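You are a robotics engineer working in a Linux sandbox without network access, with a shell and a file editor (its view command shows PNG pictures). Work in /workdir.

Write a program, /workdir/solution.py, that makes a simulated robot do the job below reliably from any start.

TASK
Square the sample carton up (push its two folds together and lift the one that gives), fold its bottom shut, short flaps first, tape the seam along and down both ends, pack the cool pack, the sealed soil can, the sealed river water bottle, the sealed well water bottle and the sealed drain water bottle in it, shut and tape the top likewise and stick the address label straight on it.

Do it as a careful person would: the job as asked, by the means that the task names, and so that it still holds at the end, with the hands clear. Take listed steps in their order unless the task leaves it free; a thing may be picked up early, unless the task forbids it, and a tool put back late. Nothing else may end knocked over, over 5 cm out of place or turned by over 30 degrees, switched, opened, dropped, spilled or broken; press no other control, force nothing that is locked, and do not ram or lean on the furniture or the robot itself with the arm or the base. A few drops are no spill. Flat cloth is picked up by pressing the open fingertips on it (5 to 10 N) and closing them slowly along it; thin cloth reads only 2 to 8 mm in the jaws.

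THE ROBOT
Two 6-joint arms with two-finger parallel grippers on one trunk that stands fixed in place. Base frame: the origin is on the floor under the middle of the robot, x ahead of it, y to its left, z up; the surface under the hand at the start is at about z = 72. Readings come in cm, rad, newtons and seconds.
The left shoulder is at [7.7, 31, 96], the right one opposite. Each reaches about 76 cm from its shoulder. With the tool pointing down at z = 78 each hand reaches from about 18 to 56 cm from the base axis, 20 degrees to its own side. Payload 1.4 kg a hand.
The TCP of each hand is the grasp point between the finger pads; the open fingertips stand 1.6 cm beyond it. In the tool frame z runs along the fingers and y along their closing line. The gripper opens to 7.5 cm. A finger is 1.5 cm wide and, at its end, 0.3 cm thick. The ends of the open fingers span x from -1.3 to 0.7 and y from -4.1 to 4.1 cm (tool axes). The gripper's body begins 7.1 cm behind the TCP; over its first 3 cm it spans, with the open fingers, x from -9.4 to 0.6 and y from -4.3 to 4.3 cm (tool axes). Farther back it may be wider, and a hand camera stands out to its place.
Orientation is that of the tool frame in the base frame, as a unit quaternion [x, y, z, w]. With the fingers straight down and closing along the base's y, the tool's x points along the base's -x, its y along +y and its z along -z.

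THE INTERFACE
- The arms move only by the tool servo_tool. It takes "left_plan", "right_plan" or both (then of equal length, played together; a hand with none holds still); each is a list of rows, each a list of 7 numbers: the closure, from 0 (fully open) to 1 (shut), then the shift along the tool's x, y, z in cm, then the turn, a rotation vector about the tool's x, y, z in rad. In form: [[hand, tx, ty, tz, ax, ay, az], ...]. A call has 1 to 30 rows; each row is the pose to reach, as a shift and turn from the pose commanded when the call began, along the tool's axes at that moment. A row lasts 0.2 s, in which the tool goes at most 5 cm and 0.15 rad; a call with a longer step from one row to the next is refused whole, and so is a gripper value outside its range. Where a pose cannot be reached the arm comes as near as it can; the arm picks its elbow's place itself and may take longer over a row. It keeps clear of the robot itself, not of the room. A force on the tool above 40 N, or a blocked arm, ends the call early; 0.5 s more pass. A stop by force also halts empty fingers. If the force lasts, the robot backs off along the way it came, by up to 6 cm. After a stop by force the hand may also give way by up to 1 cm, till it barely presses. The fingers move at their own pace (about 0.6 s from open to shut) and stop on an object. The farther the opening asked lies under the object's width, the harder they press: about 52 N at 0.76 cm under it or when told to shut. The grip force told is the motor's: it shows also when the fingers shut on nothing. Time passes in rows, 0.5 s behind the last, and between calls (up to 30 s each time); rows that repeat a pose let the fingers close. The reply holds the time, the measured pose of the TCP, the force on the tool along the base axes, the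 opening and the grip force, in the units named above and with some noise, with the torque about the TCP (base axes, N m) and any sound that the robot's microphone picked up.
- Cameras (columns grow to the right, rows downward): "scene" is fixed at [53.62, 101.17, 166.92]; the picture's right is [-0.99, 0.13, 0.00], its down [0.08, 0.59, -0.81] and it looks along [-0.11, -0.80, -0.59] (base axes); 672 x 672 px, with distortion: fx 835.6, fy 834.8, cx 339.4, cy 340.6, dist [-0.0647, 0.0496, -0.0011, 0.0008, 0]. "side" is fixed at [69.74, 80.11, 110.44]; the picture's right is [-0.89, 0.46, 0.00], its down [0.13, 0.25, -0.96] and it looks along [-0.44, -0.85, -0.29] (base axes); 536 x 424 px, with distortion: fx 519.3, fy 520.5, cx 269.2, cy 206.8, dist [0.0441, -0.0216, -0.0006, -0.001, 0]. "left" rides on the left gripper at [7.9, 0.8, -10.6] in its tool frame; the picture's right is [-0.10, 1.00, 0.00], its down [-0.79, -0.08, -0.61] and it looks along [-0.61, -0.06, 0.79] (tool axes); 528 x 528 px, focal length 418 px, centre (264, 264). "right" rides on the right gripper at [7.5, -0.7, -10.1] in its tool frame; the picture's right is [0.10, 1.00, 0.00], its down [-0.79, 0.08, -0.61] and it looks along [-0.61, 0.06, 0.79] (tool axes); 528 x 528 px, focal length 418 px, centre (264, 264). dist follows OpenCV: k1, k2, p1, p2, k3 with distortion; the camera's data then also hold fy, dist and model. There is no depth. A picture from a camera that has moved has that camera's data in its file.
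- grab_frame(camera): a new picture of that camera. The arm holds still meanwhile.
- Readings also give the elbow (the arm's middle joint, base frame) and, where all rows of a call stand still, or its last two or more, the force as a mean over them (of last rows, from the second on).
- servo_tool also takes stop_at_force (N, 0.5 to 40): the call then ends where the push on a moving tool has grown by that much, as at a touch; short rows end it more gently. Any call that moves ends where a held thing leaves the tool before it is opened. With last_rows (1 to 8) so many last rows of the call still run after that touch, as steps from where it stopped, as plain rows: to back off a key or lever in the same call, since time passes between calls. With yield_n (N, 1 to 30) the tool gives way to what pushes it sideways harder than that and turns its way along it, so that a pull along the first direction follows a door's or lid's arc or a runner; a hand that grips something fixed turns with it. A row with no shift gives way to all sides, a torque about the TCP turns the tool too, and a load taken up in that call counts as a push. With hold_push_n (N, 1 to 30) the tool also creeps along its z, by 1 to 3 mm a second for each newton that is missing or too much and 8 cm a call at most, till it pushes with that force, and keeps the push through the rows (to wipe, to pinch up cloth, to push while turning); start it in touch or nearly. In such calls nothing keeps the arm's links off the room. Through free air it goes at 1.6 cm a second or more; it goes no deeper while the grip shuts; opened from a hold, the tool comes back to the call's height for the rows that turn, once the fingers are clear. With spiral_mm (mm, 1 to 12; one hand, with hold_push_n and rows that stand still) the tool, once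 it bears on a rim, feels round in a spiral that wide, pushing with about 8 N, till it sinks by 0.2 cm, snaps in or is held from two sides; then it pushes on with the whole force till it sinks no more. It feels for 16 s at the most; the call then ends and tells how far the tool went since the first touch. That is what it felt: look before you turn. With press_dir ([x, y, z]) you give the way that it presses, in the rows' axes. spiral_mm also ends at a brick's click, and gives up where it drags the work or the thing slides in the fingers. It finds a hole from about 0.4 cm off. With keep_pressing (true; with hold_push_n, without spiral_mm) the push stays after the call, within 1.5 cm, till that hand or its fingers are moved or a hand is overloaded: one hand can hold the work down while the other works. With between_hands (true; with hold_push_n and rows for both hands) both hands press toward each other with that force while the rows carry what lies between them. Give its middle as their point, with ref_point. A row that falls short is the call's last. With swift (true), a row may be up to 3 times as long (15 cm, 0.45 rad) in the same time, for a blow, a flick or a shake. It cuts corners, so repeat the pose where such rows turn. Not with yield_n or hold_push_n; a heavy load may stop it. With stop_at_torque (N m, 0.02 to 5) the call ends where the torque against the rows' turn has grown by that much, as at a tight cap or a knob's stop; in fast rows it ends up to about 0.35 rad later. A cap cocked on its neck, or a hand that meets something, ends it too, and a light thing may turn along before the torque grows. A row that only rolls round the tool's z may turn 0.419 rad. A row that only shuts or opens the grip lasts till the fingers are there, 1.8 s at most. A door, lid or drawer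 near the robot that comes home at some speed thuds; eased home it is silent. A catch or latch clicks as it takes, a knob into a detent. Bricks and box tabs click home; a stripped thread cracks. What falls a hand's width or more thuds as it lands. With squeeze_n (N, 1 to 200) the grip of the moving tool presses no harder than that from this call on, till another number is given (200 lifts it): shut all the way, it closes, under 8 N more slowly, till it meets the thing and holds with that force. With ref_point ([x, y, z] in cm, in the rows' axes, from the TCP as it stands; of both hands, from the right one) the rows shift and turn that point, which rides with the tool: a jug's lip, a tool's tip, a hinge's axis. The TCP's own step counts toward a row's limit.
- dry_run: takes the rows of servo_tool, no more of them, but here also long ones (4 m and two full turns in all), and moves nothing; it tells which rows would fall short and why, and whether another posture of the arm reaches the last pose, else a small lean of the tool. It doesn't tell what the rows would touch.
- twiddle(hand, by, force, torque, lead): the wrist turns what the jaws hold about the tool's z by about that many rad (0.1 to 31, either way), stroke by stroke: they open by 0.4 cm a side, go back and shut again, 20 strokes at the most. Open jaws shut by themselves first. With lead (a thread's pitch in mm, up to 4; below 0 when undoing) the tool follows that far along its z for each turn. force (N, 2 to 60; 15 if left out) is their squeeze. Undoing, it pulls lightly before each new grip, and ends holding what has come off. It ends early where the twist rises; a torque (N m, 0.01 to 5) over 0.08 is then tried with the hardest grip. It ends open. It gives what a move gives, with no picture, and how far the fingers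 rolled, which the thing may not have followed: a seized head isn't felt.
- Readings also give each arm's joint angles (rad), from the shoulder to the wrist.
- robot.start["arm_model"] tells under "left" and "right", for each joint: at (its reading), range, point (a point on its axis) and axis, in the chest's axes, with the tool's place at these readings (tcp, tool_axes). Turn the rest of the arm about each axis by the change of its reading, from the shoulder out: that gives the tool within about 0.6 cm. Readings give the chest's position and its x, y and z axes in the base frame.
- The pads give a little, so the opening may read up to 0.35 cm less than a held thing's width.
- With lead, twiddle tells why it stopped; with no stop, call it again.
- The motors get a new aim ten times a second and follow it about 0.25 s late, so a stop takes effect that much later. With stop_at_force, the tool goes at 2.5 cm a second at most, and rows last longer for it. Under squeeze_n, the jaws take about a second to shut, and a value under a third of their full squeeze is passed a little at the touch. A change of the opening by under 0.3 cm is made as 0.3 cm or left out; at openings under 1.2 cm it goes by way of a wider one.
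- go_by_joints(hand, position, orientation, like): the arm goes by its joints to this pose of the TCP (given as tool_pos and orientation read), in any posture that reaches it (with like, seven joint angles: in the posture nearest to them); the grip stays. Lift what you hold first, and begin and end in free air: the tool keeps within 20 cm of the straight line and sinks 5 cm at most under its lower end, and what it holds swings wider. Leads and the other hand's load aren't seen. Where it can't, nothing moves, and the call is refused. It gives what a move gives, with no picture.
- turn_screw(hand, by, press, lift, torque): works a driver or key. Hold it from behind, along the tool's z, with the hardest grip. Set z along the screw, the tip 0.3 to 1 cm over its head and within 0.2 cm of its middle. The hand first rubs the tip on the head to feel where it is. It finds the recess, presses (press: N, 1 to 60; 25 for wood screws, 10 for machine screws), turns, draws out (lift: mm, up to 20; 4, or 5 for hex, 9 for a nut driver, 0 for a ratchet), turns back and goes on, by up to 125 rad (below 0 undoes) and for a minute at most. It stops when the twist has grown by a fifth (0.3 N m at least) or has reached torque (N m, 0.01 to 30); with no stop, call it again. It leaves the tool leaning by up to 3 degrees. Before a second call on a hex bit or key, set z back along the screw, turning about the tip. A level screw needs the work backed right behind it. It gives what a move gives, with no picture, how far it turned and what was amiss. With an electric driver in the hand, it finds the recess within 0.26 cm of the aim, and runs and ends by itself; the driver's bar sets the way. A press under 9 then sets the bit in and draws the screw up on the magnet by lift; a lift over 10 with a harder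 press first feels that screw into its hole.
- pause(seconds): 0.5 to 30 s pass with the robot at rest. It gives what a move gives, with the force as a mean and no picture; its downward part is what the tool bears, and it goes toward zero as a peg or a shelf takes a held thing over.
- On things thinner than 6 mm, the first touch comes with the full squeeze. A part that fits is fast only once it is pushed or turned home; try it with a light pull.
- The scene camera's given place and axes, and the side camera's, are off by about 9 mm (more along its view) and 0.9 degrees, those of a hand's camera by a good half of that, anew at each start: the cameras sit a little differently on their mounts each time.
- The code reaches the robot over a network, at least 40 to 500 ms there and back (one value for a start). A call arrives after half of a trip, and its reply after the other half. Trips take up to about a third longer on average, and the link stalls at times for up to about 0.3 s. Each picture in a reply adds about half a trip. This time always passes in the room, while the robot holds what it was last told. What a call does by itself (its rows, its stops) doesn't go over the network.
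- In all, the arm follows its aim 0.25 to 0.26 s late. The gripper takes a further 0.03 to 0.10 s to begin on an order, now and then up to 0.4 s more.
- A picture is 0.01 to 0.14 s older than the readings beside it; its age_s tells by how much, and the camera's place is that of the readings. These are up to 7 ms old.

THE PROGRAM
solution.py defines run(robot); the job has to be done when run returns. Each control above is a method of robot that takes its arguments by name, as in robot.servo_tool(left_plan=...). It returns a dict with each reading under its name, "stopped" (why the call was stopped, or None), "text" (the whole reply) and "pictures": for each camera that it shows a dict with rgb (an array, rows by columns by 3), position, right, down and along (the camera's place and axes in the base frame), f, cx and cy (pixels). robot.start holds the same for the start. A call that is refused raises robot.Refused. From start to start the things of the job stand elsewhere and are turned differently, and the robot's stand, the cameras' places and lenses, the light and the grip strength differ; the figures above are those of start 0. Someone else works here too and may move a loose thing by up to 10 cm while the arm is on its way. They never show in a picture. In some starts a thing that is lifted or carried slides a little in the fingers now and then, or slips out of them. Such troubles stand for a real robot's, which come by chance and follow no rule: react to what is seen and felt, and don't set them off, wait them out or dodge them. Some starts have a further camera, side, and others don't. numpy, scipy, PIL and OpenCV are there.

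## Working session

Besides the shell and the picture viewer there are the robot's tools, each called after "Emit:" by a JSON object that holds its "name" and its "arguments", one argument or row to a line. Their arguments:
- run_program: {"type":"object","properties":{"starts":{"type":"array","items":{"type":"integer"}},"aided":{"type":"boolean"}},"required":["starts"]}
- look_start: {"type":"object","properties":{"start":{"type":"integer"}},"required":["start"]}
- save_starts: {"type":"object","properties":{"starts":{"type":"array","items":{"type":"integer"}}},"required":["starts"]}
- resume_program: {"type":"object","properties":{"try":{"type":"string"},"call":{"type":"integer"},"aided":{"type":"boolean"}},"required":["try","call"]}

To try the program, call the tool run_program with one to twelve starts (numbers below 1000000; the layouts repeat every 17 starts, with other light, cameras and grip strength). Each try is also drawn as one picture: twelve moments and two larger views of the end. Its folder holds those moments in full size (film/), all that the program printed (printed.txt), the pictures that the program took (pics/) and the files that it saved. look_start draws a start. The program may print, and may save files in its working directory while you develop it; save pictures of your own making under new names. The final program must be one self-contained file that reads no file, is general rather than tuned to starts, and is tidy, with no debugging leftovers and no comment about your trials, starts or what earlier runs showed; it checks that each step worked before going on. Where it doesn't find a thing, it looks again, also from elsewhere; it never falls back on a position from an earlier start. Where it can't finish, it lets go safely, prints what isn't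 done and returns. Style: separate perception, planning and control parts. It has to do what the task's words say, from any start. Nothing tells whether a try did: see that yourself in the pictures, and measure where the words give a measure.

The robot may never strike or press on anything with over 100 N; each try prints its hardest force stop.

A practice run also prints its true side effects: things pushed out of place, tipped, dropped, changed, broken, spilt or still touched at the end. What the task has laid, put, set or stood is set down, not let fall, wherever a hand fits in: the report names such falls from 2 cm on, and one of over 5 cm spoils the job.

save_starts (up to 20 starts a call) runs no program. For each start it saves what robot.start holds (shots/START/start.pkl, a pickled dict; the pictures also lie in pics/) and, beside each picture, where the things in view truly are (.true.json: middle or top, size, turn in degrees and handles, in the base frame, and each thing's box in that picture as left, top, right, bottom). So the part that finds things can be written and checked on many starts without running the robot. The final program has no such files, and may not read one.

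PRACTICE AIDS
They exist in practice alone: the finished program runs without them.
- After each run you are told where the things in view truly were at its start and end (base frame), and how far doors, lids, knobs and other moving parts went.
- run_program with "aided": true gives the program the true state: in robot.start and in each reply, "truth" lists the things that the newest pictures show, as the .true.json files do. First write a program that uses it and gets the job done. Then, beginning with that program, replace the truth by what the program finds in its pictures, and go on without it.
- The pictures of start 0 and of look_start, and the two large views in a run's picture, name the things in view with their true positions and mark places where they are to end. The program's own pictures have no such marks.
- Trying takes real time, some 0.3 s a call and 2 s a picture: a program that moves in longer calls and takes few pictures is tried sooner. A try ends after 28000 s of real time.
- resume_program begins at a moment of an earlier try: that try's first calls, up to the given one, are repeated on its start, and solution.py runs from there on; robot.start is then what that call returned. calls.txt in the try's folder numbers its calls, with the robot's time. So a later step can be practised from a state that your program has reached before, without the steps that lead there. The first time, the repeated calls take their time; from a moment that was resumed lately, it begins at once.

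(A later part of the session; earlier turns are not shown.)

```bash
cd /workdir; cat src/g_layout.py src/h_items.py src/j_worker.py
```

```text
# ---- where to work

TUBE_SHEAR = 49                          # about where the squared tube comes to rest when it is let go
DRIFT = -2.0                             # how far squaring up pushes the carton along its length
BERTH = 2.0                              # the further room that the moving carton gets from the items


def as_spheres(points, radius=0.0):
    return np.c_[points, np.full(len(points), radius)]


def room_for(spheres, solids):
    return float(clearance(spheres[:, :3], spheres[:, 3], solids))


def in_the_way(world, zone):
    return [item for item in world.items if room_for(zone, item.solids()) < 1.1]


def all_but_flap(box, side):
    return [panel for index, panel in enumerate(box.panels()) if index != 2 * SIDES.index(side) + 1]


def box_steps(box):
    """The motions at a standing box, each with what it has to keep clear of."""
    steps = [(motion, {}) for motion in (SKI_ON, *ROLL_LONG.values(), *SHUT_LONG.values())]
    steps += [(TAPE_SEAM, {'held': gun_load().spheres})]
    for hand in HANDS:
        steps += [(FOLD_SHORT[hand], {'work': all_but_flap(box, END[hand])}), (BACK_WALL[hand], {'work': box.panels()})]
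    return steps


def swing_of(box):
    """The space that the box takes while it is turned over."""
    return [Solid.on(box.place, (-HALF_LENGTH - BOARD / 2, HALF_LENGTH + BOARD / 2), (-14, 14), (0, 30))]


def plan_work(world, arms):
    """Places for folding and taping, best first, each with its merit and the spheres it needs free."""
    fixtures = world.solids(world.carton, world.gun, *world.items)
    foot, floor = patch((-12, 12), (-8.4, 8.4), 3.0, 2.6), patch((-12.5, 12.5), (-12.5, 9), 3.0, 2.6)
    places = [Place(*numbers) for numbers in grid(np.arange(38, 55, 2), np.arange(-28, 1, 2), (-52, -60, -68, -76))]
    places = [place for place in places if world.table.inset(place.world(floor)).min() > 0
              and clearance(place.world(floor), 0.0, fixtures) > 1.5
              and clearance(place.world(foot), 0.0, world.gun.solids()) > 1.5]
    box, rooms = Box(HOME, 90), np.full(len(places), 3.0)
    turning = [(motion, {'work': swing_of(box)}) for motion in (DRIVE, PIVOT)]
    for subject, steps in ((box.upright(), [(REACH_IN, {})] + box_steps(box.upright())), (box, box_steps(box) + turning)):
        for motion, conditions in steps:
            if places:
                rooms = np.minimum(rooms, motion.rate(arms[motion.hand], subject, fixtures, places, **conditions)[1])
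                places, rooms = [place for place, room in zip(places, rooms) if room > -1], rooms[rooms > -1]
    plans = []
    for place, room in zip(places, rooms):
        zone = np.vstack([as_spheres(place.world(floor), BERTH), DRIVE.sweep(box.at(place), DRIVE.styles[0]),
                          PIVOT.sweep(box.at(place), (50, 45, 30))])
        plans.append((min(room, 2) + 0.2 * room - 0.4 * len(in_the_way(world, zone)), place, zone))
    return sorted(plans, key=lambda plan: -plan[0])


def slide_path(world, goal):
    """Places for the flat carton on its way to a goal, or None."""
    start, outline = world.carton.place.moved(8), border((-19.6, 19.6), (-FLAT_SIDE, FLAT_SIDE), 0.6)
    end, best = goal.moved(8), (0.1, None)
    for early, bulge in itertools.product((1, 2, 0.5), (ZERO, 5 * start.v, -5 * start.v, -5 * start.u)):
        middles = [Place(*(start.toward(end, share).origin + 4 * share * (1 - share) * bulge)[:2],
                         start.toward(end, share ** early).yaw) for share in np.linspace(0, 1, 9)]
        rooms = clearance(np.array([middle.world(outline) for middle in middles]), 0.0, world.fixtures() + TRUNK)
        room = min(1.5, (rooms + np.linspace(1, 0, 9) ** 4)[1:].min())
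        if room > best[0] + 0.2 and world.table.inset(np.array([middle.origin for middle in middles])).min() > 5:
            best = room, [middle.moved(-8) for middle in middles]
    return best[1]


def plan_slide(world, arms, places, solids):
    """The ways of two fingertips, far apart, that press on the flat carton and lead it through these places."""
    spots = grid(np.arange(-9, 27, 7), (-10.5, 0, 10.5), [1.0])
    tips, styles = np.stack([place.world(spots) for place in places], 1), grid((0, 30, -30), (70, 55), (0, 60, -60))
    rooms, rots, spheres = {}, {}, {}
    for hand, arm in arms.items():
        head, dip, roll = styles.T[:, None, :, None]
        rot = aim(bearing(tips - arm.base)[:, None] + head, dip, roll)
        room = ease(arm, (tips[:, None] - rot @ TIP)[:, :, ::2], rot[:, :, ::2], 0, solids).min(-1)
        best = (np.minimum(room, 3) - np.linspace(0, 0.3, len(styles))).argmax(1)
        rots[hand], rooms[hand] = rot[range(len(spots)), best], room[range(len(spots)), best]
        rooms[hand] = np.minimum(rooms[hand], world.table.inset(tips).min(1))
        spheres[hand] = arm.spheres(arm.solve(tips - rots[hand] @ TIP, rots[hand])[0][:, ::4])
    apart = separation(spheres[LEFT][:, None], RADII, spheres[RIGHT], RADII).min(-1)
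    room = np.minimum(np.minimum(rooms[LEFT][:, None], rooms[RIGHT]), apart - 2)
    span = norm(spots[:, None] - spots)
    merit = np.where((room > 0.3) & (span > 12), np.minimum(room, 2.5) + np.minimum(span, 26) / 6, 0)
    if merit.max() == 0:
        return None
    return {hand: [Target.tip(tip, rot, 0) for tip, rot in zip(tips[spot], rots[hand][spot])]
            for hand, spot in zip(HANDS, np.unravel_index(merit.argmax(), merit.shape))}


def tube_sweep(lying, standing):
    """Points of the tube on its way from lying to standing."""
    corners = lying.place.local(np.vstack(lying.pieces())) - FLAT_SIDE * Y
    corners = np.vstack([corners, (corners[:, None] + corners[::5]).reshape(-1, 3)[::7] / 2])
    stages = [(lying, 0), (lying, 24)] + carry_stages(lying, standing)
    return np.vstack([box.place.world(corners @ spin(0, math.radians(tilt)) + FLAT_SIDE * Y)
                      for box, tilt in stages + [(stages[-1][0], 90)]])


def plan_raising(world, arms, lying, work, solids):
    """How to stand the lying tube up at the work place: the room, the hand, its style and the standing tube."""
    best = (-np.inf,)
    for twist in (0, -15, -30):
        standing = Box(work.moved(yaw=twist), lying.shear)
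        room = min(3, clearance(tube_sweep(lying, standing), 0.0, solids + TRUNK) + 1,
                   *(Motion(hand, lambda box: [pinch_end(box, hand).opened(5).raised(up) for up in (0, 5)])
                     .rate(arms[hand], standing, solids)[1][0] for hand in HANDS))
        for hand in HANDS:
            motion = Motion(hand, lambda _, dip, *rest: fork_flap(lying, dip, *rest) + carry_tube(lying, standing, *rest),
                            *FORK_STYLES)
            (style,), (ease_of_arm,) = motion.rate(arms[hand], None, solids)
            if min(room, ease_of_arm) > best[0] + 0.2:
                best = min(room, ease_of_arm), hand, style, standing
    return best


def raising_zone(lying, hand, style, standing):
    return np.vstack([as_spheres(tube_sweep(lying, standing), BERTH), FORK_FLAP[hand].sweep(lying, style)])


def plan_squaring(world, arms, work, zone):
    """The place for squaring the carton up, with its merit and all spheres that have to be free."""
    fixtures, sheet = world.fixtures(), patch(FLAT_ENDS, (-FLAT_SIDE, FLAT_SIDE), 0.6, 3.0)
    tips = np.array([[FLAT_ENDS[0] - 3, 0, 0], [FLAT_ENDS[1] + 3, 0, 0], [0, FLAT_SIDE, 0]])
    places = [world.carton.place] + [Place(*numbers).moved(-8) for numbers in grid(
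        np.arange(28, 54, 1.5), np.arange(-32, 16, 2), np.arange(-135, -44, 6))]
    places = [place for place in places if world.table.inset(place.world(tips)).min() > 2
              and world.table.inset(place.world(sheet)).min() > -6 and place.world(sheet)[:, 0].min() > 16.7
              and clearance(place.world(sheet), 0.0, fixtures) > 1]
    if not places:
        return None
    ratings = [motion.rate(arms[motion.hand], HOME, fixtures, places) for motion in (STOP_FOLD, LIFT_FOLD)]
    rooms = np.minimum(np.minimum(ratings[0][1], ratings[1][1]), np.maximum(
        *(FORK_FLAP[hand].rate(arms[hand], Box(HOME.moved(DRIFT), TUBE_SHEAR, True), fixtures, places)[1] for hand in HANDS)))

    def merit(place, room, spheres):
        return (min(room, 2) + 0.2 * min(room, 3) - 0.4 * len(in_the_way(world, spheres))
                - place.distance(work) / 60 + 0.4 * (place is world.carton.place))

    plans = []
    for index in np.flatnonzero(rooms > 0.3):
        place = places[index]
        spheres = np.vstack([zone, as_spheres(place.moved(DRIFT).world(sheet), BERTH), STOP_FOLD.sweep(place, ratings[0][0][index]),
                             LIFT_FOLD.sweep(place, ratings[1][0][index])])
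        plans.append((merit(place, rooms[index], spheres), place, rooms[index], spheres))
    best = None
    for bound, place, room, spheres in sorted(plans, key=lambda plan: -plan[0])[:40]:
        if best and best[0] >= bound:
            break
        lying = Box(place.moved(DRIFT), TUBE_SHEAR, True)
        raising, hand, style, standing = plan_raising(world, arms, lying, work, fixtures)
        path = slide_path(world, place) if raising > 0.3 else None
        if path and plan_slide(world, arms, path[:5], fixtures) and plan_slide(world, arms, path[4:], fixtures):
            spheres = np.vstack([spheres, raising_zone(lying, hand, style, standing),
                                 *(as_spheres(stop.world(sheet), BERTH / 2) for stop in path[1:])])
            if not best or merit(place, min(room, raising), spheres) > best[0]:
                best = merit(place, min(room, raising), spheres), place, spheres
    return best


def plan_layout(world, arms):
    """Where to square up, where to work, and the spheres that the items have to be clear of."""
    tried, best = [], None
    for merit, work, zone in plan_work(world, arms):
        if len(tried) < (2 if best else 6) and all(work.distance(other) > 4 for other in tried):
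            tried.append(work)
            squaring = plan_squaring(world, arms, work, zone)
            if squaring and (not best or merit + squaring[0] > best[0]):
                best = merit + squaring[0], squaring[1], work, squaring[2]
    if not best:
        raise Setback('no room to work in')
    return best[1:]




# ---- carrying the items

DIPS = np.array([90, 100, 110, 80, 72, 64, 56, 48, 40, 31, 22])
HEADS = np.arange(0, 360, 20)
GRIP_SLACK = 1.8                         # how much wider than an item the fingers open
EXTRA_CARRY = 0.6                        # the room (cm) that one more carry is worth
HOVER = 4, 5                             # how far the hand waits over an item, and back along the fingers
NO_SPHERES = np.zeros((0, 4))
SLOTS = {'cool pack': (0, 0, 0), 'soil can': (0, 0, 2.4), 'river water bottle': (-9.2, 0, 0),
         'well water bottle': (9.2, 0, 0), 'drain water bottle': (0, -5.7, 0)}


def at_item(item, foot, head, dip):
    """The open hand at an item, over this point of its foot."""
    return Target.tip(foot + (item.grip_height + PAD[2]) * Z, aim(head, dip), item.width + GRIP_SLACK, PAD)


def item_load(item, grip):
    points = item.place.world(grid((-item.reach, 0, item.reach), (0,), np.linspace(0.3, 0.8, 2) * item.height))
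    return Load(item.weight, in_hand(grip, points.mean(0)), as_spheres(in_hand(grip, points), item.width / 2))


def rate_grips(arms, hand, item, feet, heads, solids, work=(), able=True):
    """The room for a hand at an item and over it, for each foot point, heading and dip."""
    rot = aim(np.asarray(heads, float)[:, None], DIPS)
    pos = np.asarray(feet)[:, None, None] + (item.grip_height + PAD[2]) * Z - rot @ PAD
    rot, room = np.broadcast_to(rot, pos.shape + (3,)), np.where(able, 2.5, -9.0) + 0 * pos[..., 0]
    other = arms[OTHER[hand]].spheres(PARKED, FULL_GAP)[::4], RADII[::4] + 4
    for lift, back in ((0, 0), (4, 0), (8, 0), (19, 0)) if work else ((0, 0), HOVER, (9, 0)):
        able = room > -1
        poses = pos[able] + lift * Z - back * rot[able][..., 2], rot[able], item.width + (1.2 if work else GRIP_SLACK)
        room[able] = np.minimum(room[able], ease(arms[hand], *poses, solids, other=other))
        if work:
            room[able] = np.minimum(room[able], 1 + room_at_work(*poses, work))
    return room - np.abs(DIPS - 90) / 150


class Goal:
    """Where an item may be set down: foot points, headings, and each hand's room for them at each dip."""

    def __init__(self, feet, heads, rooms, in_box=False):
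        self.feet, self.heads, self.rooms, self.in_box = feet, heads, rooms, in_box


def table_goal(world, arms, item, zone, near, solids=()):
    """Spots on the table that are clear of a zone, the better the nearer to a point."""
    feet = grid(np.arange(18, 74, 2), np.arange(-50, 60, 2), [TABLE_Z])
    feet, radius = feet[world.table.inset(feet) > 3], item.width / 2 + 0.4
    points = feet[:, None, None] + heading(HEADS)[:, None] * np.unique([-item.reach, 0, item.reach])[:, None]
    solids, low = [*world.solids(item), *solids], zone[zone[:, 2] - zone[:, 3] < TABLE_Z + item.height + 1.8]
    free = (world.table.inset(points).min(-1) > radius + 1) & (clearance(points + Z, radius, solids) > 1.8)
    for index in np.flatnonzero(free.any(1)) if len(low) else ():
        free[index] &= separation(points[index, ..., :2], np.full(points.shape[2], radius), low[:, :2], low[:, 3]) > 2
    order = [index for index in norm(feet - near).argsort() if free[index].any()]
    order = order[:120:2] + order[120::6]
    detour = norm(feet[order] - near)[:, None, None] / 60
    return Goal(feet[order], HEADS, {hand: rate_grips(arms, hand, item, feet[order], HEADS, solids,
                                                      able=free[order, :, None]) - detour for hand in HANDS})


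def box_goal(world, arms, item):
    """An item's slot in the box."""
    box, (u, v, height) = world.carton, SLOTS[item.name]
    feet, heads = [box.place.at(u, v, BOARD * 2 + height)], box.place.yaw + np.arange(0, 360, 180 if item.period else 15)
    work = box.panels() + [solid for other in world.packed for solid in other.solids()]
    return Goal(feet, heads, {hand: rate_grips(arms, hand, item, feet, heads, world.solids(item, box), work, DIPS > 70)
                              for hand in HANDS}, True)


class Carry:
    """How a hand takes an item and sets it down: at the same dip, so that the item stays upright."""

    def __init__(self, item, hand, dip, shift, pick_head, foot, set_head, merit):
        self.item, self.hand, self.dip, self.shift, self.merit = item, hand, dip, shift, merit
        self.turned = pick_head - item.place.yaw
        self.foot, self.set_head, self.final = foot, set_head, True

    def pick(self):
        head = self.item.place.yaw + self.turned
        return at_item(self.item, self.item.place.origin + self.shift * heading(head), head, self.dip)

    def setting(self):
        return at_item(self.item, self.foot + self.shift * heading(self.set_head), self.set_head, self.dip)

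    def sweep(self, arms):
        """The spheres of the arm while it takes the item."""
        pick, arm = self.pick(), arms[self.hand]
        centres = arm.spheres(arm.solve(pick.pos + np.outer((0, 4), Z), pick.rot)[0], pick.gap).reshape(-1, 3)
        return np.c_[centres, np.resize(RADII, len(centres))]

    def blockers(self, world, arms):
        return [other for other in world.items
                if other is not self.item and room_for(self.sweep(arms), other.solids()) < 0.6]


def plan_carry(world, arms, item, goal, pinned):
    """The best single carry to a goal. Other items may have to give way first, but not the pinned ones."""
    best, fixed = None, world.solids(item, *(other for other in world.items if other not in pinned))
    takes = grid((0,), HEADS) if not item.period else grid(
        (0,) if goal.in_box else (0, -item.reach), item.place.yaw + np.array([0, 180]))
    for hand in HANDS if len(goal.feet) else ():
        sets = goal.rooms[hand].reshape(-1, len(DIPS))
        for shift, head in takes:
            at = [item.place.origin + shift * heading(head)], [head]
            bare, amid = (rate_grips(arms, hand, item, *at, solids)[0, 0] for solids in (fixed, world.solids(item)))
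            for dip in np.flatnonzero(np.minimum(bare, sets.max(0)) > -0.8):
                foot, turn_to = np.unravel_index(sets[:, dip].argmax(), goal.rooms[hand].shape[:2])
                carry = Carry(item, hand, DIPS[dip], shift, head, goal.feet[foot], goal.heads[turn_to], 0)
                count = len(carry.blockers(world, arms))
                rooms = np.array([(bare if count else amid)[dip], sets[:, dip].max()])
                carry.merit = 0.8 * rooms.min() + 0.1 * rooms.sum() + shift / 12 - 1.3 * EXTRA_CARRY * count
                if not best or carry.merit > best.merit:
                    best = carry
    return best


def plan_bringing(world, arms, item, goal, pinned=()):
    """The next carry that brings an item to a goal: at once, or to a spot where it can be taken better."""
    if not len(goal.feet):
        return None
    direct, ends = plan_carry(world, arms, item, goal, pinned), {hand: goal.rooms[hand].max((0, 1)) for hand in HANDS}
    if direct and direct.merit > np.max(list(ends.values())) - EXTRA_CARRY:
        return direct
    spots = table_goal(world, arms, item, NO_SPHERES, (item.place.origin + world.carton.place.at(-20, -15)) / 2)
    onward = np.max([np.minimum(spots.rooms[hand], ends[hand]) for hand in HANDS], (0, 3), initial=-9)
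    onward = np.maximum(onward, np.minimum(spots.rooms[LEFT][..., 0], 0))
    onward = np.maximum(onward, np.roll(onward, len(HEADS) // 2, 1)) if item.period else onward.max(1, keepdims=True)
    spots.rooms = {hand: np.minimum(rooms, onward[..., None]) + 0.1 * (rooms - 2) for hand, rooms in spots.rooms.items()}
    relay = plan_carry(world, arms, item, spots, pinned)
    if not relay or (direct and direct.merit > relay.merit - EXTRA_CARRY):
        return direct
    relay.final = False
    return relay

# =====================================================================================================
# The job
# =====================================================================================================

OVERVIEWS = {LEFT: [((35, 42, 124), (45, 42)), ((42, 25, 124), (58, 18)), ((36, 14, 124), (38, -2))],
             RIGHT: [((20, -60, 117), (12, -54)), ((38, -38, 124), (45, -40)), ((34, -18, 122), (32, -18))]}


class Worker:
    """The robot with its senses and its map of the table: travelling, looking and finding."""

    def __init__(self, robot):
        self.hands = Hands(robot)
        self.eyes = Eyes(self.hands)
        self.world = World()
        self.arms = self.hands.arms

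    # ---- travelling

    def travel(self, hand, goal, gap=None, without=()):
        """Take a hand round all obstacles to a target or a posture."""
        hands, arm = self.hands, self.arms[hand]
        if isinstance(goal, Target):
            gap = goal.gap
            goal, leeway = arm.solve(goal.pos, goal.rot)
            if leeway < 0:
                raise Setback('a pose is out of reach')
        now = hands.targets[hand]
        gap = now.gap if gap is None else gap
        solids, other, widest = self.world.solids(*without), hands.spheres(OTHER[hand]), max(gap, hands.gap(hand))
        route = plan_route(arm, arm.solve(now.pos, now.rot)[0], goal,
                           lambda q: room_left(arm, q, widest, solids, other=other, held=hands.loads[hand].spheres))
        hands.follow(hand, route, gap, 0.6 if hands.loads[hand].weight else 1.0)

    def park(self, *hands):
        for hand in hands:
            if np.abs(self.hands.joints(hand) - PARKED).max() > 0.1:
                self.travel(hand, PARKED)

    def approach(self, **targets):
        """Bring hands to their targets; an arm that stands in the way is parked first."""
        for hand, target in targets.items():
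            arm = self.arms[hand]
            there = arm.spheres(arm.solve(target.pos, target.rot)[0], target.gap)
            if separation(there, RADII, *self.hands.spheres(OTHER[hand])) < (8 if hand in list(targets)[:1] else 1):
                self.park(OTHER[hand])
            self.travel(hand, target)

    # ---- looking

    def overview(self, hand, eye, spot):
        """The easiest posture that puts a hand's camera at `eye`, looking at a spot on the table."""
        arm, (offset, tilt) = self.arms[hand], self.eyes.mount(hand)
        line = np.array([*spot, TABLE_Z]) - eye
        rot = aim(bearing(line), np.degrees(np.arcsin(-unit(line)[2])), np.arange(0, 360, 10)) @ spin(0, -0.1) @ tilt.T
        pos = eye - rot @ offset
        q = arm.solve(pos, rot)[0]
        return q[(np.minimum(ease(arm, pos, rot, FULL_GAP, []), 4) - 0.3 * np.abs(q[:, 5])).argmax()]

    def look_at(self, hand, points, distances=(25, 38), without=(), unlike=()):
        """A picture from a viewpoint that shows as many of the points as may be, away from earlier ones."""
        arm, points = self.arms[hand], np.atleast_2d(points)
        q, seen, eyes = sample_views(arm, self.eyes.mount(hand), points.mean(0, keepdims=True), distances,
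                                     self.world.solids(), self.hands.spheres(OTHER[hand]), 1500)
        if not len(q):
            return None
        x, y, _ = np.moveaxis(image_points(arm, self.eyes.mount(hand), q, points), -1, 0)
        seen = (np.abs(x) < 0.6) & (y > -0.6) & (y < np.where(np.abs(x) < 0.2, 0.3, -0.1))
        seen &= in_sight(eyes, points, self.world.solids(*without))
        score = (4 * seen.mean(1) + unit(eyes - points.mean(0))[:, 2]
                 - norm((q - self.hands.joints(hand)) * JOINT_SWEEP) / 80)
        for picture in unlike:
            score -= np.maximum(0, 1 - norm(eyes - picture.pos) / 20)
        self.travel(hand, q[score.argmax()], FULL_GAP)
        return self.eyes.take(hand)

    # ---- the first survey

    def survey(self):
        """Calibrate arms and cameras, and map the table."""
        world, pictures = self.world, []
        for views in zip(OVERVIEWS[LEFT], OVERVIEWS[RIGHT]):
            for hand, view in zip(HANDS, views):
                self.hands.follow(hand, [self.hands.joints(hand), self.overview(hand, *view)], FULL_GAP)
                pictures.append(self.eyes.take(hand))
        pictures.append(self.eyes.take('scene'))
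        singles = [Survey([picture], (40, 0), 65) for picture in pictures]
        for bottle in world.bottles:
            bottle.place = consensus(bottle, singles)
        world.carton.place = Survey(pictures, (35, -5), 65).search(world.carton, np.arange(-195, -14, 6))[0]
        landmarks = [thing for thing in (world.carton, *world.bottles) if thing.place is not None]
        sightings = self.sight_all(landmarks, pictures)
        calibrate(self.eyes, pictures, sightings)
        self.map_table(pictures)
        spots = np.vstack([world.carton.place.world(cuboid(FLAT_ENDS, (-FLAT_SIDE, FLAT_SIDE), (2,)))]
                          + [bottle.place.at(0, 0, 8.5) for bottle in world.bottles if bottle.place is not None])
        for hand in HANDS:
            self.park(OTHER[hand])
            for posture in calibration_views(self.arms[hand], self.eyes.mount(hand), spots, world.solids(),
                                             self.hands.spheres(OTHER[hand]), 6):
                self.travel(hand, posture)
                pictures.append(self.eyes.take(hand))
                sightings += self.sight_all(landmarks, pictures[-1:])
        self.park(RIGHT)
        pictures.append(self.eyes.take('scene'))
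        self.residual = calibrate(self.eyes, pictures, sightings + self.sight_all(landmarks, pictures[-1:]))
        for hand in HANDS:
            self.hands.adopt(hand)
        self.map_table(pictures)

    @staticmethod
    def sight_all(things, pictures):
        sightings = [(thing, picture, sight(thing, picture)) for thing in things for picture in pictures]
        return [sighting for sighting in sightings if sighting[2] is not None]

    def map_table(self, pictures):
        world, survey = self.world, Survey(pictures, (35, -5), 90)
        world.table = find_table(survey)
        facing = world.table.place.yaw - 90
        cells = np.dstack([survey.points, np.full(survey.points.shape[:2], TABLE_Z)])
        allowed = world.table.inset(cells) > 0
        turns = {world.leaflet: facing + np.arange(-12, 13, 4), world.carton: facing + np.arange(-90, 90, 5)}
        self.scores = {}
        for thing in [world.leaflet, world.carton, world.feeder, world.gun, *world.bottles, *world.items[:2]]:
            place, score = survey.search(thing, turns.get(thing), allowed)
            thing.place, quality = measure(thing, place, pictures)
            self.scores[thing.name] = score, quality
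            for solid in thing.solids():
                allowed &= solid.distance(cells) > 0

    # ---- finding things again

    def search_near(self, thing, pictures, turns=36):
        """Where the pictures show a thing that may have been shifted a little, and how clearly."""
        survey = Survey(pictures, thing.place.origin, 15 + thing.radius)
        cells = np.dstack([survey.points, np.full(survey.points.shape[:2], TABLE_Z)])
        allowed = norm(cells - thing.place.origin) < 15
        allowed &= clearance(cells[..., None, :] + Z / 2, 0.0, self.world.solids(thing, *self.world.items)) > 0
        return survey.search(thing, thing.place.yaw + np.arange(-turns, turns + 1, 4) if thing.period else None, allowed)

    def outline_points(self, thing):
        corners = np.vstack([solid.centre + (CORNERS * solid.half) @ solid.rot.T for solid in thing.solids()])
        return corners[corners[:, 2] > TABLE_Z + 0.5] + Z

    def views_of(self, thing, distances, hands=HANDS):
        """More and more pictures of a thing: yields all that were taken so far."""
        pictures = [self.eyes.take('scene')]
        for hand in sorted(hands, key=lambda hand: norm(self.arms[hand].base - thing.place.origin)) * 2:
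            picture = self.look_at(hand, self.outline_points(thing), distances, (thing,), pictures)
            if picture:
                pictures.append(picture)
                yield pictures

    def find(self, thing, hands=HANDS):
        """Measure a thing anew, from more viewpoints as long as it doesn't show clearly."""
        for pictures in self.views_of(thing, (20 + thing.radius / 2, 32 + thing.radius / 2), hands):
            place, score = self.search_near(thing, pictures)
            place, quality = measure(thing, place, pictures)
            self.scores[thing.name] = score, quality
            if score > 0.45 and quality > 0.35:
                thing.place = place
                return
        raise Setback(f'the {thing.name} is not to be seen')

    def confirm(self, thing, *hands):
        """From where the hands wait: make sure that a thing is still in its place."""
        place, score = self.search_near(thing, [self.eyes.take(name) for name in ('scene', *hands)], 12)
        self.scores[thing.name] = score, place.distance(thing.place)
        if place.distance(thing.place) > 2.2 or abs(wrap(place.yaw - thing.place.yaw)) > 7 and thing.period:
            raise Setback(f'the {thing.name} is not where it was')

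    def find_box(self, shear=6, flaps=10, hands=HANDS):
        """Measure the opened carton anew; its shear and its flaps may have changed by about so much."""
        world = self.world
        for pictures in self.views_of(world.carton, (36, 50), hands):
            box, quality = locate_box(world.carton, pictures, [3, 3, 8, shear] + [flaps] * 4)
            self.scores['box'] = quality, len(pictures)
            if quality > 0.55:
                world.carton = box
                return box
        raise Setback('the carton is not to be seen as expected')

    def confirm_box(self, *hands, flaps=0):
        """From where the hands wait: make sure that the carton is still in its place."""
        box = self.world.carton
        seen, _ = locate_box(box, [self.eyes.take(name) for name in ('scene', *hands)], [3, 3, 6, 0] + [flaps] * 4)
        self.scores['box'] = seen.numbers - box.numbers
        if seen.place.distance(box.place) > 1.8 or abs(seen.place.yaw - box.place.yaw) > 7:
            raise Setback('the carton is not where it was')
        return seen
```

```bash
cd /workdir; cat src/k_items.py src/l_erect.py src/m_fold.py src/z_job.py dev/todo.py dev/devrun.py dev/todo_main.py
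```

```text
class Packer(Worker):
    """Moving the items about."""

    def take_item(self, carry):
        """Pick an item up. Returns False if it no longer stands where the carry was planned for."""
        hands, item, hand = self.hands, carry.item, carry.hand
        self.park(OTHER[hand])
        self.travel(hand, carry.pick().raised(HOVER[0]).backed(HOVER[1]))
        place = sight(item, self.eyes.take(hand))
        if place is None:
            self.find(item)
            return False
        moved, item.place = place.distance(item.place), place
        if moved > 2:
            return False
        grip = carry.pick()
        hands.move(1.5, **{hand: [grip.raised(HOVER[0] / 2).backed(HOVER[1] / 2), grip]})
        hands.settle(hand)
        hands.grip(hand, 0)
        if abs(hands.gap(hand) - item.width) > 0.7:
            raise Setback(f'the {item.name} is not in the fingers')
        hands.loads[hand] = item_load(item, grip)
        hands.move(1.5, **{hand: grip.raised(9).opened(0)})
        return True

    def set_item(self, carry, in_box):
        hands, item, hand, end = self.hands, carry.item, carry.hand, carry.setting().opened(0)
        inward = (self.world.carton.place.origin - carry.foot) * [0.14, 0.14, 0]
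        way = [end.raised(19).shifted(inward), end.raised(10).shifted(inward), end.raised(5)] if in_box else [end.raised(9)]
        self.travel(hand, way[0], without=(item,))
        hands.move(**{hand: way + [end.raised(1.2)]})
        hands.settle(hand)
        if hands.gap(hand) < item.width - 0.8:
            raise Setback(f'the {item.name} has slipped out')
        hands.move(CREEP, **{hand: end.raised(-0.4)})
        hands.loads[hand] = Load()
        item.place = Place(*carry.foot[:2], carry.set_head - carry.turned)
        item.place.origin[2] = carry.foot[2]
        gap = item.width + (1.2 if in_box else GRIP_SLACK)
        hands.move(**{hand: end})
        hands.grip(hand, gap)
        away = way[::-1] if in_box else [end.raised(HOVER[0]).backed(HOVER[1])]
        hands.move(2.5, **{hand: [target.opened(gap) for target in away]})

    def bring(self, item, goal_for, zone=NO_SPHERES, pinned=()):
        """Bring an item to a goal, by way of another spot if need be; items in the way are moved first."""
        world = self.world
        for _ in range(8):
            goal = goal_for(item)
            carry = plan_bringing(world, self.arms, item, goal, pinned)
            if carry is None:
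                break
            blockers = carry.blockers(world, self.arms)
            if blockers and len(pinned) < 2:
                self.put_aside(blockers[0], np.vstack([zone, carry.sweep(self.arms)]), (*pinned, item))
                continue
            if self.take_item(carry):
                self.set_item(carry, goal.in_box and carry.final)
                if carry.final:
                    return
        raise Setback(f'no way to move the {item.name}')

    def put_aside(self, item, zone, pinned=()):
        box = Box(self.work, 90).upright().solids()
        self.bring(item, lambda _: table_goal(self.world, self.arms, item, zone, item.place.origin, box), zone, pinned)

    def clear(self, zone):
        """Move all items out of the spheres that the work needs."""
        for _ in range(8):
            for item in in_the_way(self.world, zone)[:1]:
                self.put_aside(item, zone)

    def pack(self):
        world = self.world
        while world.items:
            item = world.items[0]
            self.bring(item, lambda _: box_goal(world, self.arms, item))
            world.packed.append(world.items.pop(0))


class Erector(Packer):
    """From the flat carton to the square tube, standing bottom up."""

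    def style(self, motion, subject, **conditions):
        """The best style for a motion among the things as they stand."""
        solids = self.world.solids(self.world.carton)
        (style,), (room,) = motion.rate(self.arms[motion.hand], subject, solids, **conditions)
        if room < -1:
            raise Setback('no room for the hand')
        return style

    def way(self, motion, subject, **conditions):
        return motion.way(subject, *self.style(motion, subject, **conditions))

    def slide_flat(self, goal):
        """Slide the flat carton to a place under a fingertip of each hand."""
        hands, world, flat = self.hands, self.world, self.world.carton
        for _ in range(5):
            if flat.place.moved(8).distance(goal.moved(8)) < 1.2 and abs(wrap(flat.place.yaw - goal.yaw)) < 4:
                return
            path, ways = slide_path(world, goal), None
            for count in (9, 5) if path else ():
                ways = ways or plan_slide(world, self.arms, path[:count], world.solids(flat))
            if not ways:
                raise Setback('no way to slide the carton')
            self.approach(**{hand: way[0].raised(5) for hand, way in ways.items()})
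            self.confirm(flat, *HANDS)
            hands.move(**{hand: way[0].raised(1.2) for hand, way in ways.items()})
            hands.move(CREEP, ramp=0.7, **{hand: [way[0], way[0].pushing(-4 * Z)] for hand, way in ways.items()})
            hands.move(1.2, **{hand: [b.pushing(2.2 * unit(b.pos - a.pos + 1e-6) - 4 * Z) for a, b in zip(way, way[1:])]
                               for hand, way in ways.items()})
            hands.move(**{hand: [way[-1], way[-1].raised(7)] for hand, way in ways.items()})
            flat.place = path[len(ways[LEFT]) - 1]
            self.find(flat)

    def pop_open(self, flat, start):
        """Press the right fold against the left fingertip and lift it. Returns the carton's place if it gave.

        Only a push near the seam between the two layers opens the carton; a lower one clamps it shut.
        """
        hands = self.hands
        hands.skim(RIGHT, start, -8 * flat.u)
        touch = Target.tip(hands.pose(RIGHT).point(), start.rot)
        flat, lifted = flat.moved(flat.local(touch.point())[0] - 0.2 - FLAT_ENDS[1]), touch.raised(2.5)
        hands.move(0.5, ramp=1, right=[touch.pushing(-3 * flat.u), lifted.pushing(-5 * flat.u)])
        if hands.lag(RIGHT) @ flat.u > -1.2:
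            hands.move(0.6, ramp=1, right=[lifted.pushing(-16 * flat.u), prising(flat, 22, start.rot),
                                           prising(flat, 38, start.rot)])
            if norm(hands.pose(RIGHT).point() - flat.at(FLAT_ENDS[0])) < 38.1:
                return flat
            hands.move(0.6, ramp=1, right=[lifted.pushing(-3 * flat.u), touch.pushing(-3 * flat.u)])
        else:
            hands.move(0.6, ramp=1, right=lifted.shifted(2 * flat.u))
        hands.move(0.6, right=touch.shifted(2 * flat.u + 0.5 * Z))
        return None

    def square_up(self):
        """Push the flat carton's folds together and lift the right one, till the tube stays open."""
        hands, flat = self.hands, self.world.carton.place
        stop, lift = self.way(STOP_FOLD, flat), self.way(LIFT_FOLD, flat)
        self.approach(left=stop[0], right=lift[0])
        self.confirm(self.world.carton, *HANDS)
        hands.move(1.0, left=stop[1].raised(1.3), right=lift[1].raised(1.3))
        hands.move(CREEP, left=stop[1].raised(-0.6), right=lift[1].raised(-0.6))
        floor, rot = hands.pose(RIGHT).point()[2], lift[0].rot
        hands.move(CREEP, left=stop[1].shifted(hands.lag(LEFT) - 0.9 * Z), right=lift[1].raised(floor - TABLE_Z + 1.2))
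        for height in (0.84, 0.98, 0.7, 0.9, 0.6):
            opened = self.pop_open(flat, Target.tip([*hands.targets[RIGHT].point()[:2], floor + height], rot))
            if opened:
                break
        else:
            raise Setback('the fold does not give')
        self.world.carton = Box(opened, TUBE_SHEAR, lying=True)
        hands.move(1.0, right=[prising(opened, angle, rot) for angle in range(50, 111, 15)])
        back = [(angle, 15.9) for angle in range(100, 49, -10)] + [(42, 17.5), (40, 21)]
        hands.move(1.0, right=[Target.tip(fold_arc(opened, *stop), rot) for stop in back])
        hands.move(left=[stop[1].raised(2), stop[0].raised(8).shifted(-3 * flat.u)],
                   right=Target.tip(fold_arc(opened, 45, 27), rot))

    def stand_up(self):
        """Lift the lying tube by a bottom flap and stand it on its top flaps at the work place."""
        hands, lying = self.hands, self.world.carton
        _, hand, (dip, skew, roll), standing = plan_raising(self.world, self.arms, lying, self.work,
                                                            self.world.solids(lying))
        fork, foot = fork_flap(lying, dip, skew, roll), lying_like(standing)
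        self.approach(**{hand: fork[0]})
        self.confirm_box(hand)
        hands.move(1.2, **{hand: fork[1:]})
        hands.grip(hand, 0)
        if hands.gap(hand) < 0.12:
            raise Setback('the flap is not in the fingers')
        hands.move(1.5, 5, **{hand: carry_tube(lying, standing, skew, roll)})
        hands.grip(hand, 2.0)
        upright = raised_flap(foot, 88, 72, skew, roll).opened(3.5)
        hands.move(1.0, **{hand: [upright, upright.raised(FORK_DEPTH + 3)]})
        self.world.carton = standing

    def hold_square(self):
        """Pinch both short flaps, shear the tube far beyond square and hold it square at the work place."""
        hands, box = self.hands, self.world.carton
        self.approach(**{hand: pinch_end(box, hand).opened(5).raised(6) for hand in HANDS})
        self.confirm_box(*HANDS)
        hands.move(1.2, **{hand: pinch_end(box, hand).opened(5) for hand in HANDS})
        hands.move(rest=4, **{hand: pinch_end(box, hand) for hand in HANDS})
        if min(map(hands.gap, HANDS)) < 0.12:
            raise Setback('a short flap is not in the fingers')
        stages = [box.at(box.place.toward(self.work, 0.5), (box.shear + 90) / 2)] + [
            box.at(self.work.moved(yaw=yaw), shear) for yaw, shear in ((0, 90), (-26, 144), (-4, 98), (0, 92))]
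        hands.move(1.2, 5, **{hand: [pinch_end(stage, hand) for stage in stages] for hand in HANDS})
        self.world.carton = box.at(self.work, 90)



def crease_force(bent):
    """About what the fingertips need to bend a short flap so far from its rest."""
    return min(4.5, 0.16 * bent)


class Folder(Erector):
    """Folding the upper flaps shut, the short ones first."""

    SET = 0.53                           # the share of a fold that a crease keeps

    def bend(self, hand, steps, holder):
        """Push a flap through (target, way to push, expected force) steps while the other hand holds against it."""
        hands, extra = self.hands, 0.0
        for target, push, force in steps:
            force = np.clip(force + extra, 0, 7.5) * push
            hands.move(1.0, ramp=1.5, **{hand: target.pushing(force), OTHER[hand]: holder.pushing(force * [-0.8, -0.8, 0])})
            extra -= hands.lag(hand) @ push

    def start_left_flap(self):
        """Begin the left short flap out of the pinch; leaning in, it keeps the tube square."""
        hands, box = self.hands, self.world.carton
        holder = pinch_end(box, RIGHT)
        self.bend(LEFT, [(*in_fork(box, angle), crease_force(angle)) for angle in (10, 22, 34, 46, 58, 70)], holder)
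        away = [in_fork(box, angle)[0].opened(3.8).raised(up) for angle, up in ((45, 0.5), (30, 9))]
        hands.move(1.0, left=away, right=holder)
        box.angles[LEFT_END] = 70 * self.SET

    def back_up(self, hand):
        """Set the fingertips against an end wall."""
        box = self.world.carton
        way = self.way(BACK_WALL[hand], box, work=box.panels())
        self.travel(hand, way[0])
        self.hands.move(1.0, **{hand: way[1]})
        return way

    def fold_short(self, hand, holder):
        """Fold a short flap well beyond shut, so that it stays half shut."""
        hands, box, side = self.hands, self.world.carton, END[hand]
        style = self.style(FOLD_SHORT[hand], box, work=all_but_flap(box, side))
        rest, deepest = box.angles[side], 118 if box.on_flaps else 109

        def at(angle):
            return on_short_flap(box, hand, angle, *style)

        self.travel(hand, at(rest - 22)[0].raised(8))
        hands.move(**{hand: at(rest - 22)[0]})
        angles = np.linspace(rest + 8, deepest, 2 + int((deepest - rest) / 17))
        self.bend(hand, [(*at(angle), crease_force(angle - rest)) for angle in angles], holder)
        away = [at(angle)[0] for angle in (85, 55)]
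        hands.move(1.2, ramp=1.5, **{hand: away + [away[-1].raised(8)], OTHER[hand]: holder})
        box.angles[side] = deepest * self.SET

    def fold_backed(self, hand):
        way = self.back_up(OTHER[hand])
        self.fold_short(hand, way[1])
        self.hands.move(**{OTHER[hand]: way[0]})

    def fold_first_shorts(self):
        """From the pinch that holds the tube square: fold both short flaps."""
        hands, box = self.hands, self.world.carton
        holder = pinch_end(box, RIGHT)
        self.start_left_flap()
        self.fold_short(LEFT, holder)
        hands.grip(RIGHT, 3)
        hands.move(right=holder.opened(3).raised(7))
        self.find_box(6, 8)
        self.fold_backed(RIGHT)

    def pinch_long(self, side):
        """Take a long flap by its left end. Returns the hand's target at any angle of that flap."""
        hands, box = self.hands, self.world.carton
        (dip,), rest = self.style(ROLL_LONG[side], box), box.angles[side]
        outside = on_long_flap(box, side, rest, dip, -3.5).opened(4.5)
        self.travel(LEFT, outside)
        hands.move(1.2, left=on_long_flap(box, side, rest, dip).opened(4.5))
        hands.grip(LEFT, 0)
        if hands.gap(LEFT) < 0.12:
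            raise Setback('a long flap is not in the fingers')

        def at(angle, inward=2.5):
            moment = np.interp(angle - rest, (0, 15, 30), (0.1, 0.33, 0.38)) * np.cross(Z, heading(box.place.yaw + side))
            return on_long_flap(box, side, angle, dip, inward).pushing(-4 * Z, -moment)
        return at

    def finish_long(self, side, at, angles):
        """Roll a pinched long flap on through these angles, and let it go."""
        hands, rest = self.hands, angles[-1] * self.SET
        hands.move(1.0, 4.5, rest=2, left=[at(angle) for angle in angles])
        hands.move(1.0, 5, ramp=1.5, left=at(rest + 3).slack())
        hands.grip(LEFT, 2.6)
        hands.move(1.2, left=at(rest + 3, -4).slack().opened(2.6))
        self.world.carton.angles[side] = rest

    def fold_longs(self):
        """Hold both short flaps down, trap them under the far long flap, then start the near one."""
        hands, box = self.hands, self.world.carton
        above, down = self.way(SKI_ON, box)
        self.park(LEFT)
        self.travel(RIGHT, above)
        hands.move(1.0, ramp=1.2, rest=2, right=[down.raised(5), down.pushing(-7.5 * Z, at=SKI)])
        force = np.clip(7.5 + 2.5 * hands.lag(RIGHT, SKI)[2], 4, 13)
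        hands.move(right=down.pushing(-force * Z, at=SKI))
        box.angles[LEFT_END] = box.angles[RIGHT_END] = 88
        at = self.pinch_long(FAR_SIDE)
        hands.move(1.0, 4.5, left=[at(angle) for angle in (15, 30, 46)])
        hands.move(1.2, right=[down.raised(4), above.raised(2)])
        self.finish_long(FAR_SIDE, at, (58, 72))
        self.finish_long(NEAR_SIDE, self.pinch_long(NEAR_SIDE), (15, 30, 45, 60, 76))

    def shut_longs(self):
        """Press both long flaps down; then the left hand alone holds them, a finger on each."""
        hands, box = self.hands, self.world.carton
        sides, spots = {LEFT: FAR_SIDE, RIGHT: NEAR_SIDE}, {LEFT: -5, RIGHT: 1}
        rots = {hand: box.place.aim(*self.style(SHUT_LONG[hand], box)) for hand in HANDS}

        def on(hand, angle, force=0.0, gap=0.0):
            target, push = over_long_flap(box, sides[hand], angle, spots[hand], rots[hand], gap)
            return target.pushing(force * push)

        self.approach(**{hand: on(hand, 18).raised(5) for hand in HANDS})
        hands.move(**{hand: on(hand, 18) for hand in HANDS})
        hands.move(0.7, ramp=1, **{hand: [on(hand, *stop) for stop in ((40, 1), (55, 3), (70, 5), (90, 8))]
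                                   for hand in HANDS})
        hands.move(0.4, left=[on(LEFT, 90, 8, 4.2), on(LEFT, 90, 16, 4.2)])
        hands.move(1.2, right=[on(RIGHT, 90), on(RIGHT, 90).backed(8)])
        box.angles = dict.fromkeys(SIDES, 90.0)


class Job(Folder):
    pass
from devrun import *
def step(j,name,fn):
    if name in j.did: return
    fn(); j.did.append(name); checkpoint(name)
def things(j): print('   off',*[f'{t.name[:5]}{off(t)}' for t in j.world.things() if isinstance(t,Thing)])
def main(j):
    w=j.world
    if not hasattr(j,'did'): j.did=['survey'] if w.table else []; w.packed=[]; w.items[0].reach=3.2; [setattr(i,'reach',0) for i in w.items[1:]]; j.__dict__.pop('pictures',0)
    step(j,'survey',j.survey)
    def plan(): j.flat,j.work,j.zone=plan_layout(w,j.arms); print('F',j.flat.moved(8).numbers,'W',j.work.numbers); j.clear(j.zone); j.park(*HANDS); snap(); things(j)
    step(j,'clear',plan)
    def slide(): j.slide_flat(j.flat); things(j); print(j.scores['carton'])
    step(j,'slide',slide)
    def square(): S.watch=True; j.square_up(); j.find_box(15,3); boxerr()
    step(j,'square',square)
    def stand(): j.stand_up(); j.find_box(15,8); boxerr()
    step(j,'stand',stand)
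    def hold(): j.hold_square(); snap(); boxerr()
    step(j,'hold',hold)
    S.watch=True
    def shorts(): j.fold_first_shorts(); j.find_box(4,10); boxerr()
    step(j,'shorts',shorts)
    def longs(): j.fold_longs(); j.find_box(2,10); boxerr()
    step(j,'longs',longs)
    def shut(): j.shut_longs(); snap(); boxerr()
    step(j,'shut',shut)
"""dev harness: logging, checkpoints, truth. dev/todo.py: RESUME=(try,call) or None; main(job)"""
import sys,os,glob,pickle,shutil,traceback,time
import sol
from sol import *
np.set_printoptions(precision=1,suppress=True,linewidth=200)
class S: n=0; truth={}; last={}; job=None; free=[]; pics=False; watch=False; shown={}; at=np.zeros(5)
short=lambda n:n.replace('sample ','').replace('sealed ','').replace('red ','').replace('carton leaflet','leaflet')
def note(r):
    if 'truth' in r: S.last={short(x['name']):x for x in r['truth']}; S.truth.update(S.last)
f=lambda v,n=1:','.join(f'{x:.{n}f}' for x in v)
def where():
    fr=[x for x in traceback.extract_stack() if x.filename.endswith(('sol.py','todo.py')) and x.name not in ('call','send','play','move','follow','grip','take','relax','settle','travel','main','<lambda>')]
    return f'{fr[-1].name}:{fr[-1].lineno}' if fr else 'todo'
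_call,_send=Hands.call,Hands.send
def call(s,name,**k):
    S.n+=1; r=_call(s,name,**k); note(r); S.reply=r
    if name=='grab_frame' and S.pics: print(f'#{S.n} pic',k['camera'],where())
    return r
def send(s,rows,opt):
    err=''
    try: _send(s,rows,opt)
    except Stopped as e: err='STOP '+str(e)[:90]; raise
    finally:
        out=[]
        for h,(_,_,g) in rows[-1].items():
            p=s.pose(h); out.append(f"{h[0].upper()} {f(g.point(),0)} e{f(p.point()-g.point())} a{np.degrees(norm(to_rotvec(p.rot@g.rot.T))):.0f} g{s.gap(h):.1f}"+(f' F{f(g.wrench[:3],0)}' if g.wrench.any() else ''))
            if not g.wrench.any() and not s.loads[h].weight and not err: S.free.append((h,s.arms[h].solve(*s.command[h])[0],s.read_joints(h),s.drag[h].copy(),where()))
        x=[l[:110] for l in S.reply['text'].split('\n') if not l.startswith(('t:','stops so far','stopped in','left_','right_','chest','left joints allow','right joints allow'))]
        print(f'#{S.n}',where(),' | '.join(out),err,*x)
        if S.watch and 'carton' in S.last: flaps(True)
Hands.call,Hands.send=call,send
mark=lambda r:[r['t']/20,*r['left_tool_pos'],*r['right_tool_pos'],*r['left_orientation'],*r['right_orientation']]
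def lookup(r):
    best=(9e9,)
    for p in sorted(glob.glob('/workdir/runs/*/state/index.txt')):
        for l in open(p):
            n,*m=map(float,l.split()); d=norm(np.array(m)-mark(r))
            if d<best[0]+.002: best=d,p.replace('index.txt',f'{int(n)}.pkl'),int(n)
    print('resume',best); return best[1:]
def checkpoint(tag=''):
    os.makedirs('state',exist_ok=True); h=S.job.hands; r,h.robot=h.robot,None; h.reading={k:v for k,v in h.reading.items() if k!='pictures'}
    pickle.dump((S.job.__dict__,S.truth,S.last),open(f'state/{S.n}.pkl','wb')); h.robot=r
    open('state/index.txt','a').write(' '.join(map(str,[S.n,*mark(h.reading)]))+'\n'); print(f'== checkpoint {S.n} {tag} t={h.reading["t"]:.0f}')
def snap(cam='scene'): S.job.hands.call('grab_frame',camera=cam)
def say(*a): print(*a); print(*a,file=S.out)
def off(thing):
    x=S.truth.get(thing.name)
    if x is None or thing.place is None: return np.full(3,np.nan)
    d=thing.place.numbers-[*x['centre'][:2],x['yaw']]; return np.r_[d[:2],wrap(d[2],thing.period) if thing.period else 0]
def flaps(news=False):
    c=S.truth['carton']; s=f"   T {c['centre']} yaw {c['yaw']:.0f} tilt {c['tilt']}{'' if 'carton' in S.last else ' (old)'} |"
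    for k,x in sorted(S.last.items()):
        if 'now' in x and k.startswith('carton'):
            w=k.split()[1:]; key=w[0][0].upper()+w[1][0]
            if not news or abs(S.shown.get(key,0)-x['now'])>1.5: s+=' '+key+f"={x['now']:.0f}"; S.shown[key]=x['now']
    now=np.r_[c['centre'],c['yaw']/4,c['tilt']/4]
    if not news or not s.endswith('|') or norm(now-S.at)>.35: print(s); S.at=now
def run(robot):
    for n in ('todo','sol'): shutil.copy(f'/workdir/dev/{n}.py',f'{n}_copy.py')
    S.out=sys.stdout; sys.stdout=open('log.txt','w',buffering=1)
    import todo
    try:
        cls=getattr(sol,'Job',Worker)
        if robot.start.get('t',1)>0.01:
            p,n=lookup(robot.start); d,S.truth,S.last=pickle.load(open(p,'rb'))
            S.job=cls.__new__(cls); S.job.__dict__.update(d); S.job.hands.robot=robot; S.n=n
        else: S.job=cls(robot); note(robot.start)
        todo.main(S.job)
    except Exception:
        say('ABORT',''.join(traceback.format_exception(*sys.exc_info())[-3:])[-600:])
        try: snap()
        except Exception: pass
    finally:
        checkpoint('end'); pickle.dump(S.free,open('free.pkl','wb')); sys.stdout=S.out
def true_box(box):
    T=S.truth; c={k:np.array(T['carton'+k]['centre']) if 'carton'+k in S.last else None for k in ('',' back wall',' left wall',' right wall')}
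    f,b,l,r=c.values(); yaw=T['carton']['yaw']
    if box.lying:
        sh=[x['now'] for k,x in S.last.items() if k in('carton left wall','carton right wall')]
        return np.array([*T['carton']['centre'][:2],yaw,sh[0] if sh else np.nan,0,0,0,0])
    mid=(f+b)/2 if f is not None and b is not None else (l+r)/2 if l is not None and r is not None else np.full(3,np.nan)
    yaw=box.place.yaw+wrap(yaw-box.place.yaw,180); sh=[x['now'] for k,x in S.last.items() if k in('carton left wall','carton right wall')]
    s=(bearing(b-f)-yaw)%180 if f is not None and b is not None else np.nan
    end='bottom' if box.on_flaps else 'top'; names=('right','back','left','front') if box.on_flaps else ('right','front','left','back')
    return np.array([*mid[:2],yaw,s]+[S.last.get(f'carton {n} {end} flap',{}).get('now',np.nan) for n in names])
def boxerr(tag=''):
    b=S.job.world.carton; t=true_box(b); print('   box',tag,b.numbers,'err',b.numbers-t,S.job.scores.get('box'))
from devrun import *
def step(j,name,fn):
    if name in j.did: return
    fn(); j.did.append(name); checkpoint(name)
def things(j): print('   off',*[f'{t.name[:5]}{off(t)}' for t in j.world.things() if isinstance(t,Thing)])
def main(j):
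    w=j.world
    if not hasattr(j,'did'): j.did=['survey'] if w.table else []; w.packed=[]; w.items[0].reach=3.2; [setattr(i,'reach',0) for i in w.items[1:]]; j.__dict__.pop('pictures',0)
    step(j,'survey',j.survey)
    def plan(): j.flat,j.work,j.zone=plan_layout(w,j.arms); print('F',j.flat.moved(8).numbers,'W',j.work.numbers); j.clear(j.zone); j.park(*HANDS); snap(); things(j)
    step(j,'clear',plan)
    def slide(): j.slide_flat(j.flat); things(j); print(j.scores['carton'])
    step(j,'slide',slide)
    def square(): S.watch=True; j.square_up(); j.find_box(15,3); boxerr()
    step(j,'square',square)
    def stand(): j.stand_up(); j.find_box(15,8); boxerr()
    step(j,'stand',stand)
    def hold(): j.hold_square(); snap(); boxerr()
    step(j,'hold',hold)
```

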